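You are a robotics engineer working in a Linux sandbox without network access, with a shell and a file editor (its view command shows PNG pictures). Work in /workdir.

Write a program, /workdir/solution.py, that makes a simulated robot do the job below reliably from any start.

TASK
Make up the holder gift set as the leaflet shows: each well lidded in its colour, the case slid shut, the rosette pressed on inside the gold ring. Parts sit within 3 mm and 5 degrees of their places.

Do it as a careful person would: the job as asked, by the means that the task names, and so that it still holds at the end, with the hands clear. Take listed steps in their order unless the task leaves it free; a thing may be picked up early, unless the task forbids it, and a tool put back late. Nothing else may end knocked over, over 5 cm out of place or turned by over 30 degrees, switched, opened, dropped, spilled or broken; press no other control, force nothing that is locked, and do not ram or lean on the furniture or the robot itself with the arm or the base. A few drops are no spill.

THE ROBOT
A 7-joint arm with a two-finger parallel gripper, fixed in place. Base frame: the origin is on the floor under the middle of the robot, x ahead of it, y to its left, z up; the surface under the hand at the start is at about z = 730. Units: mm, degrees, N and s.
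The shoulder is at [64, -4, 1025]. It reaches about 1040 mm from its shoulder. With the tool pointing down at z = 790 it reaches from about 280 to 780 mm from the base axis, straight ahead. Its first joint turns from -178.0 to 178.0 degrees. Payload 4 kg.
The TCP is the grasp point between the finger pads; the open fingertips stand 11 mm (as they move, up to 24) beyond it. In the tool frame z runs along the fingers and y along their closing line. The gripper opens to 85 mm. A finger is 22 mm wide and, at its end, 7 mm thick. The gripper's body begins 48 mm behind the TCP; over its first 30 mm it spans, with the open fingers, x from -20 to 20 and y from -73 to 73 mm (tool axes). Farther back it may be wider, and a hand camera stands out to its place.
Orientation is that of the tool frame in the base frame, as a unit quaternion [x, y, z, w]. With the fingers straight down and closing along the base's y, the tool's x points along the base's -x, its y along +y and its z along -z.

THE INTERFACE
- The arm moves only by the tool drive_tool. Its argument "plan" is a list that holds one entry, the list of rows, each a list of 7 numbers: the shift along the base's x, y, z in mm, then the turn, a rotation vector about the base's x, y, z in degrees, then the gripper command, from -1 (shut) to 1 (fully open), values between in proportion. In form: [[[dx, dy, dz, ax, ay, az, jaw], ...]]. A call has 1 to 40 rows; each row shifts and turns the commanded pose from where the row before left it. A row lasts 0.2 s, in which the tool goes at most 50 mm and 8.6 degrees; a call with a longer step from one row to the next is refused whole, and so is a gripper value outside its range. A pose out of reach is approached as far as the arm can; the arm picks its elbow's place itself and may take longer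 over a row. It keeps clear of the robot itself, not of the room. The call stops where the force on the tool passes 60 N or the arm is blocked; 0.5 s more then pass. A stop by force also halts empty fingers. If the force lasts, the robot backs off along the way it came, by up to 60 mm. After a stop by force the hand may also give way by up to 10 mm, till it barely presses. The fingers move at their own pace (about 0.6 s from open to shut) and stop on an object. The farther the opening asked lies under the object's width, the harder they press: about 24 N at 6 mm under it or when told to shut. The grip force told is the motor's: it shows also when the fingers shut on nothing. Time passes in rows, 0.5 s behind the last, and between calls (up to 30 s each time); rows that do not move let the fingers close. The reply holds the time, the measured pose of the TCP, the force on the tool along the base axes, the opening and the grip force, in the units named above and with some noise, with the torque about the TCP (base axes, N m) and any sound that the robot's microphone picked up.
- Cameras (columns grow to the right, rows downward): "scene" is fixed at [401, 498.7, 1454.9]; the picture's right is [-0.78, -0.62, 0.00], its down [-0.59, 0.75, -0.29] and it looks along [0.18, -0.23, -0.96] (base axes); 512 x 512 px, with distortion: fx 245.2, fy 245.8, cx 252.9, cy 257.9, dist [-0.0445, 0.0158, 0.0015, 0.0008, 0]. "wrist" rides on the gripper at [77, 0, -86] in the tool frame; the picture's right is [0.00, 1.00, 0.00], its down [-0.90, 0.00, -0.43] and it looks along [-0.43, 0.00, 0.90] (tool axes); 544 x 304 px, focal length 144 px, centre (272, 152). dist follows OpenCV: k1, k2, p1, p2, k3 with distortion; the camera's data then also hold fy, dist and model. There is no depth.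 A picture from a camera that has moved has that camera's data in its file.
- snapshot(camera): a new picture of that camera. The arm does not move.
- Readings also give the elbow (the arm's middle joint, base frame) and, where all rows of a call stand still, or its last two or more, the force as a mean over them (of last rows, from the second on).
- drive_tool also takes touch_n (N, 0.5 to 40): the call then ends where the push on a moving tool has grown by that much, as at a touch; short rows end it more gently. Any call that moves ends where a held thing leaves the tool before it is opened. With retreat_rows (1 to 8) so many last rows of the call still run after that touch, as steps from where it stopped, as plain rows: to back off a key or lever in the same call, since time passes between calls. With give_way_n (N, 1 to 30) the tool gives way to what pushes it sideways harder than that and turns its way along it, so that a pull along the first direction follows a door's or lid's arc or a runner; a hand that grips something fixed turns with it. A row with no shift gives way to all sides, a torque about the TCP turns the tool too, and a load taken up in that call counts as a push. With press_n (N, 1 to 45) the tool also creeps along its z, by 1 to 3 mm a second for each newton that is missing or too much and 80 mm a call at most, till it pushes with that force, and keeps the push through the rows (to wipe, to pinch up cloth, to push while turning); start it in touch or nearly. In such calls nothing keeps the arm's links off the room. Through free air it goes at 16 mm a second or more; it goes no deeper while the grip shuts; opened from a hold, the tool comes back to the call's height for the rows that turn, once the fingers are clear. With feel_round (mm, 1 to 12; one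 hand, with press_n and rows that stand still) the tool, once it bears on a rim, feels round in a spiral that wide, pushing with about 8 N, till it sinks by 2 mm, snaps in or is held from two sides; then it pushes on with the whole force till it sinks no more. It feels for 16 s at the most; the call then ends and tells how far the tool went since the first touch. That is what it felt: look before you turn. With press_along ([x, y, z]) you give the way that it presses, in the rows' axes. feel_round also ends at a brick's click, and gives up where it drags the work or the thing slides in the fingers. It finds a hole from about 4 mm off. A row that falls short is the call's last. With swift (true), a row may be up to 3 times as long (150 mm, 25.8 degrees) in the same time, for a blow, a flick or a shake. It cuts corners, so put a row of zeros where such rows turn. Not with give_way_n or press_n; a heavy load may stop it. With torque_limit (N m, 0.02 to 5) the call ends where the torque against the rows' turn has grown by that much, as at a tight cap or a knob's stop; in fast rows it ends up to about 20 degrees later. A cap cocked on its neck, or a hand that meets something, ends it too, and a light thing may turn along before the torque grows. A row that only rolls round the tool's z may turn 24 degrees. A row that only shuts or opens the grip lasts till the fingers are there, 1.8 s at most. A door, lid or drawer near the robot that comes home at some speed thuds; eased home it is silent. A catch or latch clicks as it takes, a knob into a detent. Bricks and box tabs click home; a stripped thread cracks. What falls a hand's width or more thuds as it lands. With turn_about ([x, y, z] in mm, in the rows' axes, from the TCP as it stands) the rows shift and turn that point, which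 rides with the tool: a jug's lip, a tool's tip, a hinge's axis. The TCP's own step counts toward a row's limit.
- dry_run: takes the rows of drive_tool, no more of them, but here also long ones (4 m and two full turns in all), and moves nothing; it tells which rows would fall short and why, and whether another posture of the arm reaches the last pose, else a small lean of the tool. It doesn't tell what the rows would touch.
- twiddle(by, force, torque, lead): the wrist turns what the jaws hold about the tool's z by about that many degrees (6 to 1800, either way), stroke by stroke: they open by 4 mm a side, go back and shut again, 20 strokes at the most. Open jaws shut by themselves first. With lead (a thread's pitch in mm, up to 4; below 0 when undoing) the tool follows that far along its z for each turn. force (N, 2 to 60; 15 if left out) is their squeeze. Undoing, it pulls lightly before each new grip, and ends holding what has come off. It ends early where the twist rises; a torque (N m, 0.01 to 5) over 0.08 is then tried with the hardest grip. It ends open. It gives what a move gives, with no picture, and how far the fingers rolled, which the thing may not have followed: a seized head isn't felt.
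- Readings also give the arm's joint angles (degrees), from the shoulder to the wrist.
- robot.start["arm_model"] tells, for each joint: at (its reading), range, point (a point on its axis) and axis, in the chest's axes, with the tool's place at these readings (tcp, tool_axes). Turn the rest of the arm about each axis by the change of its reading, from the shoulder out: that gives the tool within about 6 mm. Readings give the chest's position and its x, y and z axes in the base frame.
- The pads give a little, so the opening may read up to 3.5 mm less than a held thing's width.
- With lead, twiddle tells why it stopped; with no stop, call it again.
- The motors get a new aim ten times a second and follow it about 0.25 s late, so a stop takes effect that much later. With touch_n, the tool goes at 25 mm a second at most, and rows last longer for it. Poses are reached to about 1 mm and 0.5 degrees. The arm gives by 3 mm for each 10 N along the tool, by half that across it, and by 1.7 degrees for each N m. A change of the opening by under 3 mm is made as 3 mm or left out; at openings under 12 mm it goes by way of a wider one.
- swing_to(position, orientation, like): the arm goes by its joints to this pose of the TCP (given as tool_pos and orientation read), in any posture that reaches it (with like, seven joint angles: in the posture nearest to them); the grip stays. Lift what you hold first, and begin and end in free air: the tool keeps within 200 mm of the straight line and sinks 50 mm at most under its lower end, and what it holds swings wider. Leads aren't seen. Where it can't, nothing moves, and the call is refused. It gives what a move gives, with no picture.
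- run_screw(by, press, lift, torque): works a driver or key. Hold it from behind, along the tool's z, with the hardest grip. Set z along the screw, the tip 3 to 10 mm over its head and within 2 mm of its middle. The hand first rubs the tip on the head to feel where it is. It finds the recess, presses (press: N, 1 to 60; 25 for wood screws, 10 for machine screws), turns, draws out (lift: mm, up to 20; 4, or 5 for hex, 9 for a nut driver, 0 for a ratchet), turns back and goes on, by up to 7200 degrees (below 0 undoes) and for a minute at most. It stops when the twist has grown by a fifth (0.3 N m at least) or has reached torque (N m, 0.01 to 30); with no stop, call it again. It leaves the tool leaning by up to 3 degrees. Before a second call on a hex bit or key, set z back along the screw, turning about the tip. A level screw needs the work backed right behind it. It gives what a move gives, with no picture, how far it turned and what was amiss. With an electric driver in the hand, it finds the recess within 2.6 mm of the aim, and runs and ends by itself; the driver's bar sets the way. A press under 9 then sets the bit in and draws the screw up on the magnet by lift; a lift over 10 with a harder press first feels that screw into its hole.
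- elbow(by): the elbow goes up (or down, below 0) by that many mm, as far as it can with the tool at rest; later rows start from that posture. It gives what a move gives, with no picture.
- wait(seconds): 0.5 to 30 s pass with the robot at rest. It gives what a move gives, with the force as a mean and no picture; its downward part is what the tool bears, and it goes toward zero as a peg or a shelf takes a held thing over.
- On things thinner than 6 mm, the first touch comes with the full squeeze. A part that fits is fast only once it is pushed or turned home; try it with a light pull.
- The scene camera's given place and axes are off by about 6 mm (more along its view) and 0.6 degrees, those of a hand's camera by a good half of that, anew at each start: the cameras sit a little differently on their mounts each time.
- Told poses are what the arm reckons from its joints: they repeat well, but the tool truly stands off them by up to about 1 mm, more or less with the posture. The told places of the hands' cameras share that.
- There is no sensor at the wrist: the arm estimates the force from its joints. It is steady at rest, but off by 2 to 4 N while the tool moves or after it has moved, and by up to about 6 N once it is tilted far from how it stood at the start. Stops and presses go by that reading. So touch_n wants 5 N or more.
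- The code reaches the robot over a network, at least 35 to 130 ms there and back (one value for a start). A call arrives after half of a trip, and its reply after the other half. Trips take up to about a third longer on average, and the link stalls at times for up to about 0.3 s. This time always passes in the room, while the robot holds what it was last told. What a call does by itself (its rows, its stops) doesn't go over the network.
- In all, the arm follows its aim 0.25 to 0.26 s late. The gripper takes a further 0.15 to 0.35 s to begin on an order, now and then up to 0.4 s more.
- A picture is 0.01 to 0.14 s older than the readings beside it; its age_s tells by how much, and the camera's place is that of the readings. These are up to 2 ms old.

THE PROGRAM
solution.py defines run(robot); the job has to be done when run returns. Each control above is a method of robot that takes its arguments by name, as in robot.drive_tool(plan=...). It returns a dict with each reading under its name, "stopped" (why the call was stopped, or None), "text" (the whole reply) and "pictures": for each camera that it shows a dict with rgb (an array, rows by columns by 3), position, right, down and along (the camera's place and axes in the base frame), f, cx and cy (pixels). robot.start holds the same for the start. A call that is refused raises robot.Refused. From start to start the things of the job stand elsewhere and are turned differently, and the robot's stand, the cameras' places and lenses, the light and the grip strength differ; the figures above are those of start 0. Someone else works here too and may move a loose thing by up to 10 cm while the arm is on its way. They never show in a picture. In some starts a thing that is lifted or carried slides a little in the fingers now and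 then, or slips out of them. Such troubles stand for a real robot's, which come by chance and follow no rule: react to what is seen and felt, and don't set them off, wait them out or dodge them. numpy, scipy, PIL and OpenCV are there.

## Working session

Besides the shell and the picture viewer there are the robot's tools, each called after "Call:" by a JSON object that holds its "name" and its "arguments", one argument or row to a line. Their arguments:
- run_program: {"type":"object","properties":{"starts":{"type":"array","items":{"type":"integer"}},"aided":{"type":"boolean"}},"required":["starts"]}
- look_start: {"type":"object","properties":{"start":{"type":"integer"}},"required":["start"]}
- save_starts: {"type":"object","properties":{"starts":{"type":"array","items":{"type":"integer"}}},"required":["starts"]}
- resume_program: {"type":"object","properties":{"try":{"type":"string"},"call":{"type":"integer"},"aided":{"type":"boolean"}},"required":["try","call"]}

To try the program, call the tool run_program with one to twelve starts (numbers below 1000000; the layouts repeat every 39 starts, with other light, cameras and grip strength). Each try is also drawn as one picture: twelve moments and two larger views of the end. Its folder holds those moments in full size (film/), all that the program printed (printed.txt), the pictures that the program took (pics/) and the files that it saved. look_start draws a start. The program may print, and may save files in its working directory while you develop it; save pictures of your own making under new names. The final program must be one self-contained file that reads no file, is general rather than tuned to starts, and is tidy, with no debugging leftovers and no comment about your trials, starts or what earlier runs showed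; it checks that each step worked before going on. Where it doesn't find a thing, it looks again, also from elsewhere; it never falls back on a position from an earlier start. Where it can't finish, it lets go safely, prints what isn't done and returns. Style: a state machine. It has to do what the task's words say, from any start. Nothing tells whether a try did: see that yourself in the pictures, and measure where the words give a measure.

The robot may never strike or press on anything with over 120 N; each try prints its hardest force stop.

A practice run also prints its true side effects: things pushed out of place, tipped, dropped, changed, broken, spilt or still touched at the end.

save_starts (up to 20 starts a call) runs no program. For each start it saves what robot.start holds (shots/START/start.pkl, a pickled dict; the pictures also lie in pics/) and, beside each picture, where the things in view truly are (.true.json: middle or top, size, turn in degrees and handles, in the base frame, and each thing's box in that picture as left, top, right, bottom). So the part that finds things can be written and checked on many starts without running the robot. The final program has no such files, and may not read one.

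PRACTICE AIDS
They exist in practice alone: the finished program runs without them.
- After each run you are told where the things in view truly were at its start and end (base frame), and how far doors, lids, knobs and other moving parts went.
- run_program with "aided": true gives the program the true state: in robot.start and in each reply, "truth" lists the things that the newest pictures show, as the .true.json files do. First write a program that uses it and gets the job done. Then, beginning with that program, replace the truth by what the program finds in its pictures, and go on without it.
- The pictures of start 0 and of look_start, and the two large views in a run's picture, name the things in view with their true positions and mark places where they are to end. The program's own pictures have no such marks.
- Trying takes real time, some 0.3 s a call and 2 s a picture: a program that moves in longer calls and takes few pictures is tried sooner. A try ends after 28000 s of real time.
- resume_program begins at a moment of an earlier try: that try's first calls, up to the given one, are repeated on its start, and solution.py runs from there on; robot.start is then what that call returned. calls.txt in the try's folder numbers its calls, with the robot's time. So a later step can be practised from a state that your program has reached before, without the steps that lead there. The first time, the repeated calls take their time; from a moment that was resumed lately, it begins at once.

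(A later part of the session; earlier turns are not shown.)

```bash
cd /workdir; python3 sm.py 051
```

```text
# 051_start9 {'grasp': 11, 'herd': 2} 
    [21] down [0.1 0.3 7.8] [-1.6 -1.6 3.1]
    [238] ring [-1.4 0.1 0. ] False ERR [-0.1 -0.6 1.2] yaw -21.5 tilt 0 TRUE [-1.1 -0. ]
    [245] ring [-1.5 -0. 0. ] True ERR [-1. -0.5 1.3] yaw -21.5 tilt 0 TRUE [-1.1 -0. ]
    END rosette-ring [-1.1  0. ] cover-case [ 0.3 -0.7]
# 051_start10 {'check_top': 5, 'herd': 3, 'nudge': 2} 
    [242] ring [1.8 0.7 0. ] False ERR [0.7 0.9 1.2] yaw -22.1 tilt 0 TRUE [1.1 0.7]
    [249] ring [1.8 0.8 0. ] False ERR [0.3 0.6 1.3] yaw -22.1 tilt 0 TRUE [1.1 0.7]
    [256] ring [1.8 0.8 0. ] False ERR [0. 0.3 1.2] yaw -22.1 tilt 0 TRUE [1.8 1.4]
    [263] ring [1.8 0.6 0. ] True ERR [1.2 0.2 1.3] yaw -22.1 tilt 0 TRUE [1.1 0.7]
    END rosette-ring [1.1 0.7] cover-case [-0.4  1.4]
# 051_start11 {'survey': 3, 'inspect': 10, 'recover': 1} Stopped: the cover lies where the fingers can't get at it; Not done: case slid shut; Not done: rosette pressed on; 
    [43] held block 0.91 2 [ 0.2 -0.1 4.6] [-0. 0.3 -0. ] 44.80 ERR [ 0.8 -0.4 0.7] yaw -0.0 tilt 1
    [166] STOP stopped in row 9: the held thing left the tool
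    [166] SOUND heard: thud
    [166] LOST at [-98.4 -22.5 98. ]
    [170] lies ERR [-29.3 -2.5 65.8] yaw 0.0 tilt 0
    [174] result 0.11 [ 0.3 1. -0.3] [-0.5 0.2 0. ] ERR [ -0.3 -43.6 -0.1] yaw -0.0 tilt 0
    END rosette-ring [-614.1   68.6] cover-case [336.2 -93.3]
# 051_start12 {'herd': 3} 
    [239] ring [-1.1 0.4 0. ] False ERR [-0.8 0.7 1. ] yaw -20.1 tilt 0 TRUE [-1.1 -0. ]
    [246] ring [-0.8 0.7 0. ] True ERR [-1. 0.5 0.9] yaw -20.1 tilt 0 TRUE [-0.3 0.7]
    END rosette-ring [-0.3  0.7] cover-case [-0.4  0. ]
# 051_start14 {'check_top': 1, 'hunt': 1, 'herd': 19, 'pinch': 11} Stopped: no success with: rosette pressed on; Not done: rosette pressed on; 
    [60] held block 0.90 2 [ 0. -0. 2.7] [ 0. -0. 0.2] 45.00 ERR [0.3 0.5 0.9] yaw -0.7 tilt 1
    [227] pushed [-0.8 4.3 1.4] [0.5 4.2 0.7]
    [234] pushed [-0.7 4.1 1.7] [0.5 4.2 0.9]
    [241] pushed [-0.1 4.2 0.9] [0.3 4.2 0.4]
    [248] pushed [-0.3 4.1 0.9] [0.9 2.8 0.9]
    [255] pushed [-0.7 3.8 1.1] [1.3 3.4 0.3]
    [262] pushed [-0.5 3.8 1.3] [2.5 3.8 1.2]
    [279] STOP stopped in row 4: the held thing left the tool
    END rosette-ring [-272.6 -272.9] cover-case [-0.4 -1.4]
# 051_start15 {'grasp': 13, 'carry': 12, 'seat': 10, 'inspect': 10, 'mend': 1, 'rest': 1, 'herd': 4} 
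    [29] FELT [-4.5 0.4 3.9] [0.3 1.2 0.3]
    [35] result 1.00 [-0.9 4.7 4.1] [ 9.2 -0.2 0. ] ERR [0.1 1.6 0.4] yaw -0.1 tilt 10
    [59] FELT [-2.5 1.3 -1.5] [ 0.8 -1.9 9.5]
    [70] grip 0.00 33.80 [0.2 0.4 1. ]
    [85] FELT [0.2 1.3 4.8] [-4.2 -5.3 9.1]
    [276] STOP stopped in row 4: the held thing left the tool
    [287] ring [0.5 1.7 0. ] False ERR [0.6 2. 1.2] yaw 19.9 tilt 1 TRUE [-0.3 0.7]
    [294] ring [0.6 1.6 0. ] True ERR [0.1 1.8 0.9] yaw 19.8 tilt 1 TRUE [ 0.4 -0. ]
    END rosette-ring [0.4 0. ] cover-case [-0.4  0. ]
# 051_start16 {'survey': 1, 'grasp': 2, 'carry': 2, 'seat': 2, 'inspect': 2, 'hunt': 1} Stopped: no block is to be seen; Not done: block in pocket 3; Not done: red lid on the far well of block 1; Not done: yellow lid on the far well of block 2; Not done: green lid on the far well of block 3; Not done: yellow lid on the near well of block 1; Not done: green lid on the near well of block 2; Not done: red lid on the near well of block 3; Not done: case slid shut; Not done: rosette pressed on; 
    END rosette-ring [-446.5   35.4] cover-case [ 285.3 -166.9]
# 051_start18 {'grasp': 3, 'carry': 2, 'recover': 1, 'inspect': 2, 'seat': 1, 'hunt': 1} Stopped: no block is to be seen; Not done: block in pocket 2; Not done: block in pocket 3; Not done: red lid on the far well of block 1; Not done: yellow lid on the far well of block 2; Not done: green lid on the far well of block 3; Not done: yellow lid on the near well of block 1; Not done: green lid on the near well of block 2; Not done: red lid on the near well of block 3; Not done: case slid shut; Not done: rosette pressed on; 
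    [25] STOP stopped in row 11: the held thing left the tool
    [25] LOST at [-74.9 -0.8 91.6]
    [29] lies ERR [89.9 9.2 85.8] yaw 1.3 tilt 90
    [33] result 0.19 [-2.2 2.3 -3.1] [-1.2 -0.4 0. ] ERR [91. 7.6 -2.5] yaw 1.0 tilt 90
    [44] grip 0.00 23.30 [ 0.4 -0.5 0.1]
    END rosette-ring [-660.8   78.5] cover-case [271.9 -98.3]
```

```bash
cd /workdir; ls; wc -l src/*
```

```text
build.py
c13.py
cols.py
dev.py
dv.py
ed.py
exp1.py
exp10.py
exp11.py
exp12.py
exp13.py
exp14.py
exp2.py
exp3.py
exp4.py
exp5.py
exp6.py
exp7.py
exp8.py
exp9.py
fit1.pkl
fit1.py
fit2.pkl
fit2.py
geo.py
lay.py
leaf.py
lib0.py
mont.py
pics
rp.py
runs
shots
sm.py
sol.py
solution.py
src
src_v1
src_v2
start0
t1.py
t10.py
t11.py
t12.py
t13.py
t14.py
t15.py
t16.py
t17.py
t18.py
t2.py
t3.py
t4.py
t5.py
t6.py
t7.py
t8.py
t9.py
tr.py
view
vw.py
   34 src/a_head.py
   96 src/b_geom.py
  102 src/c_arm.py
  201 src/d_shapes.py
  192 src/e_sight.py
  210 src/f_find.py
  239 src/g_plan.py
  676 src/h_job.py
 1750 total
```

```bash
cd /workdir; cat src/a_head.py src/b_geom.py src/c_arm.py
```

```text
"""Make up the holder gift set: blocks into the case, a lid on each well, cover slid shut, rosette on.

The program is a state machine (see Job).  Everything is located with the hand camera, by fitting
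edge models of the parts to its pictures.  Units: mm, degrees, N.
"""
import functools
import itertools

import cv2
import numpy as np
from scipy.spatial.transform import Rotation

X, Y, Z = np.eye(3)

# Robot
SHOULDER = np.array([60.0, 0.0, 1025.0])
WRIST_TO_TCP = 309.5
FOLD, REACH = 255.0, 716.0    # how near to the shoulder and how far from it the wrist centre may be
INNER_RADIUS = 330.0          # paths keep this far from the first joint's axis
MAX_ROLL = 150.0              # of the hand from the arm's heading, to stay within the last joint's range
FULL_OPENING = 85.0
TABLE = 730.0

# The set.  The case's x points to its open end; the cover's x points to its lip, from the middle of the gold ring.
CASE_SIZE = (122.0, 65.1, 73.0)           # half length, half width, height
SILL, FELT, FLOOR = 61.6, 12.0, 6.3       # heights of the open end's wall, the insert and the pockets' floor
POCKETS = (-70.1, 0.0, 70.1)
BLOCK_SIZE = (46.0, 22.5, 32.6)
WELL = 21.5                               # from the block's middle
PLUG, DISC, KNOB = 6.5, 9.5, 25.6         # heights on a knobbed lid
COVER_ENDS, PLATE = (-112.5, 121.7), 4.0
LIP = (110.1, 53.7, 15.1)                 # inner face, half length, height
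ROSETTE_SIZE = (19.75, 21.0)              # middle to a side of its eight-sided foot, height


# ---------------------------------------------------------------- geometry

def wrap(angle, period=360.0):
    return (angle + period / 2) % period - period / 2


def turn(vector):
    return Rotation.from_rotvec(np.asarray(vector, float), degrees=True).as_matrix()


def turn_of(matrix):
    return Rotation.from_matrix(matrix).as_rotvec(degrees=True)


def heading(vector):
    return float(np.degrees(np.arctan2(vector[1], vector[0])))


def bearing(point):
    """Direction of a point as seen from the shoulder."""
    return heading(point - SHOULDER)


def gap(a, b):
    """Level distance between two points."""
    return float(np.linalg.norm((a - b)[:2]))


class Pose:
    """A rigid placement: position p and axes R."""

    def __init__(self, p=(0, 0, 0), R=np.eye(3)):
        self.p = np.array(p, float)
        self.R = np.array(R, float)

    def __matmul__(self, other):
        return Pose(self(other.p), self.R @ other.R)

    def __call__(self, points):
        return np.asarray(points, float) @ self.R.T + self.p

    def inverse(self):
        return Pose(-self.p @ self.R, self.R.T)

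    def shifted(self, shift):
        return Pose(self.p + shift, self.R)

    def nudged(self, step):
        """Shifted by step[:3] and turned by step[3:], both in the pose's own axes."""
        return self @ Pose(step[:3], turn(step[3:6]))

    @property
    def yaw(self):
        return heading(self.R[:, 0])

    @property
    def tilt(self):
        return float(np.degrees(np.arccos(np.clip(self.R[2, 2], -1, 1))))

    def levelled(self, z=None):
        return flat(self.p[0], self.p[1], self.p[2] if z is None else z, self.yaw)


def flat(x, y, z, yaw=0.0):
    return Pose((x, y, z), turn(Z * yaw))


def table_at(point):
    return flat(point[0], point[1], TABLE)


CAMERA = Pose((77.0, 0.0, -87.7), turn(Y * -25.5) @ turn(Z * 90))     # in the tool frame


def hand_axes(yaw, pitch=0.0, lean=0.0):
    """Fingers down, camera on the side `yaw`; pitch tips the fingers that way, lean tips them along the jaws."""
    return turn(Z * yaw) @ turn(Y * -pitch) @ turn(X * (180 + lean))


def stretch(hand):
    """Distance of the wrist centre from the shoulder."""
    return float(np.linalg.norm(hand(Z * -WRIST_TO_TCP) - SHOULDER))


def roll_of(hand):
    return wrap(hand.yaw - bearing(hand.p))


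def within_reach(hand):
    """The pose, moved level toward the shoulder or away from it as far as the arm demands."""
    arm = hand(Z * -WRIST_TO_TCP) - SHOULDER
    level = np.hypot(arm[0], arm[1])
    limits = np.sqrt(np.maximum(np.square([FOLD - 4, REACH + 4]) - arm[2] ** 2, 0))
    return hand.shifted((np.clip(level, *limits) / level - 1) * arm * (1, 1, 0))


# ---------------------------------------------------------------- arm

class Arm:
    """Moves the hand.  `pose` is where it last read; `aim` is the commanded pose, from which rows count."""

    def __init__(self, robot):
        self.robot = robot
        self.jaw = 1.0
        self.note(robot.start)

    def note(self, reply):
        self.aim = self.pose = Pose(reply["tool_pos"], Rotation.from_quat(reply["orientation"]).as_matrix())
        self.opening, self.squeeze = reply["gripper_width"], reply["grasp_force"]
        self.force = np.array(reply["wrist_force"])
        return not reply["stopped"]

    def drive(self, rows, **options):
        """Rows of shift and turn.  False if the arm was stopped."""
        aim = self.aim
        for row in rows:
            aim = Pose(aim.p + row[:3], turn(row[3:]) @ aim.R)
        done = self.note(self.robot.drive_tool(plan=[[[*map(float, row), self.jaw] for row in rows]], **options))
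        miss = aim.inverse() @ self.pose
        if done and "press_n" not in options and np.linalg.norm(miss.p) < 2.5:
            self.aim = aim.nudged(0.3 * np.r_[miss.p, turn_of(miss.R)])
        return done

    def follow(self, poses, **options):
        """One row to each pose.  False if the arm was stopped or fell short."""
        for first in range(0, len(poses), 40):
            batch = poses[first:first + 40]
            rows = [[*(b.p - a.p), *turn_of(b.R @ a.R.T)] for a, b in zip([self.aim] + batch, batch)]
            if not self.drive(rows, **options):
                return False
            miss = self.pose.inverse() @ batch[-1]
            if np.linalg.norm(miss.p) > 9 or np.linalg.norm(turn_of(miss.R)) > 4:
                return False
        return True

    @staticmethod
    def path(start, goal, step, spin, about):
        """Poses from start to goal, along which the point `about` of the tool frame goes straight.

        The hand rolls the way that its last joint allows, and a level load stays level.
        """
        yaws = [bearing(pose.p) + roll_of(pose) for pose in (start, goal)]
        first, last = (turn(Z * -pose.yaw) @ pose.R for pose in (start, goal))
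        tipping = turn_of(last @ first.T)
        inner = min(INNER_RADIUS, gap(start.p, SHOULDER), gap(goal.p, SHOULDER)) if gap(start.p, goal.p) > 250 else 0

        def at(share):
            axes = turn(Z * np.interp(share, (0, 1), yaws)) @ turn(share * tipping) @ first
            p = start(about) + share * (goal(about) - start(about)) - axes @ about
            p[:2] = SHOULDER[:2] + (p - SHOULDER)[:2] * max(1, inner / gap(p, SHOULDER))
            return within_reach(Pose(p, axes))

        shares = np.linspace(0, 1, 21)
        poses = [at(share) for share in shares]
        effort = np.cumsum([0] + [max(np.linalg.norm(b.p - a.p) / step, np.linalg.norm(turn_of(b.R @ a.R.T)) / spin, 1e-6)
                                  for a, b in zip(poses, poses[1:])])
        count = int(np.ceil(effort[-1]))
        levels = np.cumsum([0.35] + [1] * count + [0.35] if count > 2 else [1] * count)
        return [at(share) for share in np.interp(levels / levels[-1] * effort[-1], effort, shares)]

    def move(self, *goals, step=36.0, spin=7.0, about=np.zeros(3), **options):
        poses, start = [], self.aim
        for goal in goals:
            poses += self.path(start, goal, step, spin, about)
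            start = goal
        return self.follow(poses, **options)

    def shift(self, vector, step=20.0, **options):
        """A straight move without any turn."""
        count = int(np.clip(np.ceil(np.linalg.norm(vector) / step), 1, 40))
        return self.drive([[*np.divide(vector, count), 0, 0, 0]] * count, **options)

    def set_jaws(self, opening):
        """The opening that the next rows ask for."""
        self.jaw = float(np.clip(2 * opening / FULL_OPENING - 1, -1, 1))

    def grip(self, opening):
        self.set_jaws(opening)
        return self.drive(np.zeros((4, 6)))

    def press(self, force, rows, **options):
        """Push straight down with a steady force."""
        return self.drive(np.zeros((rows, 6)), press_n=force, press_along=[0, 0, -1], **options)

    def stir(self, radius, force):
        """Push down lightly while going round a small circle."""
        spots = [np.zeros(3)] + [turn(Z * angle) @ (X * radius) for angle in range(0, 361, 45)] + [np.zeros(3)] * 2
        return self.drive([[*step, 0, 0, 0] for step in np.diff(spots, axis=0)], press_n=force, press_along=[0, 0, -1])

    def unwind(self, goal):
        """Go to a pose with the elbow up and the last joint in the middle of its range."""
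        posture = [bearing(goal.p), 25.0, 0.0, 85.0, 0.0, 70.0, 0.0]
        try:
            self.note(self.robot.swing_to(position=goal.p.tolist(), like=posture,
                                          orientation=Rotation.from_matrix(goal.R).as_quat().tolist()))
        except self.robot.Refused:
            self.move(goal)
```

```bash
cd /workdir; cat src/d_shapes.py src/e_sight.py
```

```text
# ---------------------------------------------------------------- shapes

class Box:
    """A block of material, for tests of clearance and of what hides what."""

    def __init__(self, pose, half):
        self.pose, self.half = pose, np.array(half, float)

    @classmethod
    def between(cls, low, high):
        return cls(Pose(np.add(low, high) / 2), np.abs(np.subtract(high, low)) / 2)

    @classmethod
    def link(cls, start, end, thickness, width):
        """A link of the gripper between two points (y, z) of the tool frame."""
        span = np.subtract(end, start)
        pose = Pose((0, *np.add(start, end) / 2), turn(X * heading(span)))
        return cls(pose, (width / 2, np.linalg.norm(span) / 2, thickness / 2))

    def placed(self, pose):
        return type(self)(pose @ self.pose, self.half)

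    def lattice(self, spacing=np.inf):
        """Points on the faces; by default the corners."""
        axes = [np.linspace(-1, 1, 2 + int(2 * half / spacing)) for half in self.half]
        points = np.array(list(itertools.product(*axes)))
        return self.pose(points[np.abs(points).max(1) == 1] * self.half)

    def distance(self, points):
        excess = np.abs(self.pose.inverse()(points)) - self.half
        return np.linalg.norm(np.maximum(excess, 0), axis=1) + np.minimum(excess.max(1), 0)

    def hides(self, points, eye):
        local = self.pose.inverse()
        points = local(points)
        rays = local(eye) - points + 1e-9
        low, high = (0.5 - self.half - points) / rays, (self.half - 0.5 - points) / rays
        return np.maximum(np.minimum(low, high).max(1), 0) < np.minimum(np.maximum(low, high).min(1), 1)


class Drum(Box):
    """The upright cylinder inside a box."""

    def distance(self, points):
        points = self.pose.inverse()(points)
        excess = np.c_[np.hypot(points[:, 0], points[:, 1]) - self.half[0], np.abs(points[:, 2]) - self.half[2]]
        return np.linalg.norm(np.maximum(excess, 0), axis=1) + np.minimum(excess.max(1), 0)


def fingertip(opening):
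    """How far the fingertips stand beyond the TCP."""
    return np.sqrt(57.0 ** 2 - (opening / 2 - 6) ** 2) - 32.7


def fingers(opening):
    tip, inner, links = fingertip(opening), opening / 2, []
    for side in (-1, 1):
        joint = (side * (inner + 24), tip - 52)
        links += [Box.link((side * (inner + 3.75), tip), (side * (inner + 3.75), tip - 38), 7.5, 22),
                  Box.link((side * (inner + 5), tip - 38), joint, 10, 27),
                  Box.link((side * (inner + 7.7), tip - 41), (side * 12.7, -77), 12, 39),
                  Box.link(joint, (side * 60, -78), 14, 27)]
    return links


HAND_BODY = [Box.between((-20, -30, -78), (20, 30, -48)), Box.between((-38, -45, -230), (38, 45, -78)),
             Box.between((50, -21, -115), (100, 21, -75))]

# Colour weights that rise on going into a surface.
WARM, RED, GREEN, OCHRE = (1, 0, -1), (1, -1, 0), (-1, 1, 0), (0, 1, -1)
YELLOW, BRIGHT, WHITE, NOT_RED = (0.5, 0.5, -1), (0.4, 0.4, 0.2), (0, 0.3, 0.7), (-0.3, 1, -0.3)


class Outline:
    """Points along a thing's edges.  Across an edge, toward `inward`, the colour measure `tint` rises.

    An edge with `side` 1 or -1 counts only while the camera is, or is not, on its inward side.
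    """

    FIELDS = ("point", "along", "inward", "tint", "side")

    def __init__(self, point, along, inward, tint, side=0):
        self.point = np.array(point, float)
        self.along, self.inward, self.tint = (np.broadcast_to(v, self.point.shape) for v in (along, inward, tint))
        self.side = np.broadcast_to(side, len(self.point))

    @classmethod
    def line(cls, start, end, inward, tint, spacing=7.0, side=0):
        span = np.subtract(end, start)
        length = np.linalg.norm(span)
        steps = np.linspace(3, length - 3, 2 + int((length - 6) / spacing))
        return cls(start + np.outer(steps, span / length), span / length, inward, tint, side)

    @classmethod
    def ring(cls, centre, radius, sense, tint, count, side=0):
        """sense 1: the measure is higher inside."""
        outward = np.array([turn(Z * 360 * k / count)[:, 0] for k in range(count)])
        return cls(centre + radius * outward, np.cross(Z, outward), -sense * outward, tint, side)

    @classmethod
    def join(cls, pieces):
        return cls(*(np.concatenate([getattr(piece, field) for piece in pieces]) for field in cls.FIELDS))

    def placed(self, pose):
        return Outline(pose(self.point), self.along @ pose.R.T, self.inward @ pose.R.T, self.tint, self.side)


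class Kind:
    """A sort of thing: its edges, its material, and the plain top face by which it is searched for."""

    def __init__(self, name, face, details, solids, period, rest=0.0, in_hand=None):
        self.name, self.solids, self.period = name, solids, period
        self.face = Outline.join(face)
        self.outline = Outline.join(face + details)
        self.in_hand = in_hand or self.outline         # the edges that show well under the hand
        self.rest = rest                  # height of its origin over what it stands on


def case_kind():
    (a, b, top), face, details, solids = CASE_SIZE, [], [], []
    x, y = a - 9.0, b - 9.7
    for s in (-1, 1):
        face += [Outline.line((-a, s * b, top), (a, s * b, top), -s * Y, WARM),
                 Outline.line((-x, s * y, top), (a, s * y, top), s * Y, OCHRE)]
        details.append(Outline.line((a, s * b, top), (a, s * y, top), -X, WARM))
        solids.append(Box.between((-a, s * y, 0), (a, s * b, top)))
        for centre, (z, side) in itertools.product(POCKETS, ((FELT + 0.5, -1), (FLOOR + 1, 1))):
            details += [Outline.line((centre + s * 23.6, -47.3, z), (centre + s * 23.6, 47.3, z), -s * X, NOT_RED, 9, side),
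                        Outline.line((centre - 23.6, s * 47.3, z), (centre + 23.6, s * 47.3, z), -s * Y, NOT_RED, 9, side)]
    for s, z, edges in ((-1, top, face), (1, SILL, details)):
        edges += [Outline.line((s * a, -y, z), (s * a, y, z), -s * X, WARM, 5),
                  Outline.line((s * x, -y, z), (s * x, y, z), s * X, OCHRE, 5)]
        solids.append(Box.between((s * x, -y, 0), (s * a, y, z)))
    return Kind("case", face, details, solids, 360)


def block_kind():
    (a, b, top), face = BLOCK_SIZE, []
    for s in (-1, 1):
        face += [Outline.line((-a, s * b, top), (a, s * b, top), -s * Y, BRIGHT),
                 Outline.line((s * a, -b, top), (s * a, b, top), -s * X, BRIGHT),
                 Outline.ring((s * WELL, 0, top), 19.5, -1, BRIGHT, 24)]
    return Kind("block", face, [], [Box.between((-a, -b, 0), (a, b, top))], 180)


def lid_kind(name, tint):
    face = [Outline.ring((0, 0, DISC), 20.8, 1, tint, 60, side=1), Outline.ring((0, 0, PLUG), 20.8, 1, tint, 60, side=-1)]
    solids = [Drum.between((-7, -7, DISC), (7, 7, KNOB)), Drum.between((-21, -21, 0), (21, 21, DISC))]
    return Kind(name, face, [Outline.ring((0, 0, KNOB), 5.3, 1, BRIGHT, 24)], solids, 0,
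                in_hand=Outline.ring((0, 0, DISC), 20.8, 1, tint, 150))


PETALS = [flat(x, y, 0, yaw) for x in (-88, -66, -44, 44, 66, 88) for y in (-33, -11, 11, 33) for yaw in (45, 135, 225, 315)]


def cover_kind():
    (front, back), b, (lip, lip_b, lip_top) = COVER_ENDS, 59.7, LIP
    face = [Outline.line((front, 5 - b, 0), (front, b - 5, 0), X, WARM, 5),
            Outline.line((lip, -lip_b, lip_top), (lip, lip_b, lip_top), X, RED),
            Outline.line((back, -lip_b, lip_top), (back, lip_b, lip_top), -X, RED)]
    details = []
    for s in (-1, 1):
        face.append(Outline.line((front + 6, s * b, 0), (back, s * b, 0), -s * Y, WARM))
        details.append(Outline.line((lip, s * lip_b, lip_top), (back, s * lip_b, lip_top), -s * Y, RED, 3))
    petal = Outline([(6.5, -2, 0), (6.5, 2, 0)], X, [-Y, Y], WARM)
    details += [petal.placed(pose) for pose in PETALS]
    solids = [Box.between((lip, -lip_b, 0), (back, lip_b, lip_top)), Box.between((front, -b, -PLATE), (back, b, 0))]
    return Kind("cover", face, details, solids, 360, rest=12.0)


def rosette_kind():
    face = [Outline.ring((0, 0, 7), 20, 1, WARM, 32)]
    return Kind("rosette", face, [], [Drum.between((-22, -22, 0), (22, 22, ROSETTE_SIZE[1]))], 45)


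def leaflet_kind():
    """A sheet on a stand; its origin is the middle of its foot, and it leans back along y."""
    face = [Outline.line((-210, 0, 0), (210, 0, 0), Y, WHITE)]
    details = [Outline.line((s * 210, 0, 0), SHEET((s * 210, 297, 0)), -s * X, WHITE) for s in (-1, 1)]
    return Kind("leaflet", face, details, [Box.between((-212, 0, -30), (212, 297, 0)).placed(SHEET)], 360)


SHEET = Pose(R=turn(X * 63))
CASE, BLOCK, COVER, ROSETTE, LEAFLET = case_kind(), block_kind(), cover_kind(), rosette_kind(), leaflet_kind()
EDGE = Kind("table edge", [Outline.line((-130, 0, 0), (130, 0, 0), Y, BRIGHT, 4)], [], [], 360)
CASE_BULK = Box.between((-CASE_SIZE[0], -CASE_SIZE[1], 0), CASE_SIZE)
LIDS = {"red": lid_kind("red lid", RED), "yellow": lid_kind("yellow lid", YELLOW), "green": lid_kind("green lid", GREEN)}


class Thing:
    def __init__(self, kind, pose, score=1.0):
        self.kind, self.pose, self.score = kind, pose, score

    @property
    def solids(self):
        return [solid.placed(self.pose) for solid in self.kind.solids]

    def turned(self, yaw):
        return Thing(self.kind, self.pose @ flat(0, 0, 0, yaw), self.score)


# ---------------------------------------------------------------- sight

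class Eye:
    """What has been learnt about the hand camera: how it sits on its mount, and the table's colour."""

    def __init__(self):
        self.mount = np.zeros(6)
        self.grey = None


class View:
    """One picture of the hand camera, in units of the table's colour."""

    def __init__(self, picture, eye, opening, margin=4):
        axes = np.array([picture["right"], picture["down"], picture["along"]], float).T
        self.told = Pose(picture["position"], Rotation.from_matrix(axes).as_matrix())
        self.hand = self.told @ CAMERA.inverse()
        self.eye, self.f = eye, picture["f"]
        self.centre = np.array([picture["cx"], picture["cy"]]) - 0.5
        self.clear = np.zeros(picture["rgb"].shape[:2], np.uint8)
        self.clear[3:-30, 3:-3] = 1
        for link in fingers(opening) + HAND_BODY[:1]:
            self.block_out(link.placed(self.hand), margin)
        rgb = picture["rgb"].astype(np.float32)
        self.grey = self.table_colour(rgb) if eye.grey is None else eye.grey
        self.image = rgb / self.grey

    @property
    def camera(self):
        return self.told.nudged(self.eye.mount)

    def table_colour(self, rgb):
        """The commonest plain colour on the upper half of the picture."""
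        pixels = rgb[:len(rgb) // 2:3, ::3].reshape(-1, 3)
        colour = np.median(pixels, axis=0)
        for spread in (0.3, 0.2, 0.12):
            near = np.abs(pixels / np.maximum(colour, 1) - 1).max(1) < spread
            colour = np.median(pixels[near], axis=0) if near.any() else colour
        return np.maximum(colour, 1)

    def pixels(self, local):
        """Where points given in the camera's frame show."""
        return self.f * local[..., :2] / np.maximum(local[..., 2:], 1.0) + self.centre

    def project(self, points):
        return self.pixels(self.camera.inverse()(points))

    def block_out(self, solid, margin):
        corners = self.camera.inverse()(solid.lattice(10))
        corners = corners[corners[:, 2] > 15]
        if len(corners):
            hull = cv2.convexHull(self.pixels(corners).round().astype(np.int32))
            cv2.fillConvexPoly(self.clear, hull, 0)
            cv2.polylines(self.clear, [hull], True, 0, 2 * margin)

    def shows(self, pixels):
        size = np.array(self.clear.shape[::-1]) - 1
        columns, rows = np.moveaxis(np.clip(pixels.round(), 0, size).astype(int), -1, 0)
        return self.clear[rows, columns] > 0

    def sample(self, pixels):
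        pixels = np.clip(pixels, -9, 9999).astype(np.float32)
        return cv2.remap(self.image, pixels[..., 0], pixels[..., 1], cv2.INTER_CUBIC, borderMode=cv2.BORDER_REPLICATE)

    def sees(self, points, blockers=()):
        seen = self.shows(self.project(points))
        for solid in blockers:
            seen &= ~solid.hides(points, self.camera.p)
        return seen

    def colours(self, points, blockers=()):
        """The colours at those of the points that are in view."""
        return self.sample(self.project(points)[None])[0][self.sees(points, blockers)]

    def plan(self, frame, radius, cell, blockers=()):
        """The picture laid onto the plane z = 0 of a frame (rows along y), and where it holds."""
        steps = np.arange(-int(radius / cell), int(radius / cell) + 1) * cell
        points = frame(np.stack([*np.meshgrid(steps, steps), np.zeros((len(steps),) * 2)], -1))
        return self.sample(self.project(points)), self.sees(points.reshape(-1, 3), blockers).reshape(points.shape[:2]), steps

    def edges(self, outline, local, solids, reach):
        """Look for the outline's edges, within `reach` pixels of where the pose `local` (camera frame) puts them.

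        Gives the points' numbers, the pixels found, the directions across, and how many points were in view.
        """
        eye = local.inverse().p
        points = local(outline.point)
        pixels = self.pixels(points)
        along, inward = (self.pixels(points + 0.2 * way @ local.R.T) - pixels for way in (outline.along, outline.inward))
        along /= np.linalg.norm(along, axis=1, keepdims=True) + 1e-9
        across = along[:, ::-1] * (-1, 1)
        width = (inward * across).sum(1)
        across *= np.sign(width)[:, None]
        seen = (points[:, 2] > 20) & self.shows(pixels) & (np.abs(width) > 0.03)
        seen &= outline.side * ((eye - outline.point) * outline.inward).sum(1) >= 0
        for solid in solids:
            seen &= ~solid.hides(outline.point, eye)

        steps = np.arange(-reach - 1.5, reach + 1.6, 0.5)
        line = pixels[:, None] + steps[:, None] * across[:, None]
        profile = sum(self.sample(line + k * along[:, None]) for k in (-1, 0, 1)) / 3
        profile = (profile * outline.tint[:, None]).sum(2)
        slope = (profile[:, 4:] + profile[:, 3:-1] - profile[:, 1:-3] - profile[:, :-4]) / 3
        before, peak, after, steps = slope[:, :-2], slope[:, 1:-1], slope[:, 2:], steps[3:-3]
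        merit = np.where((peak >= before) & (peak > after) & (peak > 0.04), peak * np.exp(-0.8 * (steps / reach) ** 2), 0)
        numbers = np.flatnonzero(seen & (merit.max(1) > 0))
        best = numbers, merit[numbers].argmax(1)
        offset = steps[best[1]] + 0.25 * (before[best] - after[best]) / (before[best] + after[best] - 2 * peak[best])
        return numbers, pixels[numbers] + offset[:, None] * across[numbers], across[numbers], int(seen.sum())


def fit_edges(views, outline, solids, place, spread, reaches):
    """Find x such that the outline, at place(x, k) in the camera frame of view k, lies on the pictures' edges.

    `spread` tells how far each entry of x may be from zero.  Also gives the share of edge points that agree.
    """
    spread = np.array(spread, float)
    free = np.flatnonzero(spread)
    x = np.zeros(len(spread))

    def misses(x):
        return np.concatenate([((view.pixels(place(x, k)(outline.point[numbers])) - pixels) * across).sum(1)
                               for k, (view, (numbers, pixels, across, _)) in enumerate(zip(views, found))])

    for reach in reaches:
        found = [view.edges(outline, place(x, k), solids, reach) for k, view in enumerate(views)]
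        miss = misses(x)
        if len(miss) < 10:
            return x, 0.0
        slopes = np.array([misses(x + 0.01 * np.eye(len(x))[k]) - miss for k in free]).T / 0.01
        prior, step = 0.5 / spread[free] ** 2, np.zeros(len(free))
        for tolerance in (0.6 * reach, 0.3 * reach, 0.2 * reach, 0.2 * reach):
            weighted = slopes.T / (1 + ((miss + slopes @ step) / tolerance) ** 2)
            step = -np.linalg.solve(weighted @ slopes + np.diag(prior), weighted @ miss + prior * x[free])
        x[free] += step
    in_view = sum(count for *_, count in found)
    return x, float((np.abs(misses(x)) < 0.8).sum() / max(in_view, 0.25 * len(outline.point)))


def refine(thing, views, spread, reaches=(4, 3, 2, 2), blockers=(), outline=None, pivot=None):
    """The thing with its pose fitted to the views; it may shift and turn by `spread` in the pivot's axes."""
    pivot = pivot or thing.pose
    rest = pivot.inverse() @ thing.pose
    cameras = [view.camera.inverse() for view in views]
    solids = thing.kind.solids + [solid.placed(thing.pose.inverse()) for solid in blockers]
    x, score = fit_edges(views, outline or thing.kind.outline, solids,
                         lambda x, k: cameras[k] @ pivot.nudged(x) @ rest, spread, reaches)
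    return Thing(thing.kind, pivot.nudged(x) @ rest, score)


def calibrate(case, views):
    """Fit the camera's mount and the case together, to views from different sides."""
    def place(x, k):
        sway = np.r_[x[12 + 3 * k:15 + 3 * k], 0, 0, 0]
        return views[k].told.nudged(x[6:12] + sway).inverse() @ case.pose.nudged(x[:6])

    spread = [15, 15, 0, 0, 0, 3] + [3.0] * 3 + [0.4] * 3 + [0.4] * 3 * len(views)
    x, score = fit_edges(views, CASE.outline, CASE.solids, place, spread, (9, 7, 5, 4, 3, 2, 2, 2))
    return Thing(CASE, case.pose.nudged(x[:6]), score), x[6:12]


def search(view, kind, ground, radius, cell, count, least, blockers=()):
    """Poses on the plane z = 0 of `ground`, within a radius of its origin, at which the kind's top face shows best."""
    face = kind.face
    top = np.median(face.point[:, 2])
    frame = ground @ Pose(Z * (kind.rest + top))
    size = int(np.linalg.norm(face.point[:, :2], axis=1).max() / cell) + 2
    image, clear, steps = view.plan(frame, radius + size * cell, cell, blockers)
    tints, groups = np.unique(face.tint, axis=0, return_inverse=True)
    slopes = []
    for tint in tints:
        measure = cv2.GaussianBlur(image @ tint.astype(np.float32), (0, 0), 0.9)
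        slope = np.array(np.gradient(measure))[::-1]
        slopes.append(slope * clear / np.maximum(np.linalg.norm(slope, axis=0), 0.04))

    yaws = np.arange(0, kind.period or 1, max(4.0, 100.0 / size))
    scores = np.zeros((len(yaws), *clear.shape), np.float32)
    for score, yaw in zip(scores, yaws):
        turned = face.placed(flat(0, 0, 0, yaw))
        columns, rows = (turned.point[:, :2] / cell).round().astype(int).T + size
        for group, axis in itertools.product(range(len(tints)), range(2)):
            kernel = np.zeros((2 * size + 1,) * 2, np.float32)
            np.add.at(kernel, (rows, columns), turned.inward[:, axis] * (groups.ravel() == group) / len(rows))
            score += cv2.filter2D(slopes[group][axis], -1, kernel, borderType=cv2.BORDER_CONSTANT)

    best = scores.max(0) * (np.hypot(*np.meshgrid(steps, steps)) <= radius)
    rows, columns = np.nonzero((best > least) & (best == cv2.dilate(best, np.ones((7, 7)))))
    order = np.argsort(-best[rows, columns])[:count]
    return [Thing(kind, frame @ flat(steps[c], steps[r], -top, yaws[scores[:, r, c].argmax()]), best[r, c])
            for r, c in zip(rows[order], columns[order])]
```

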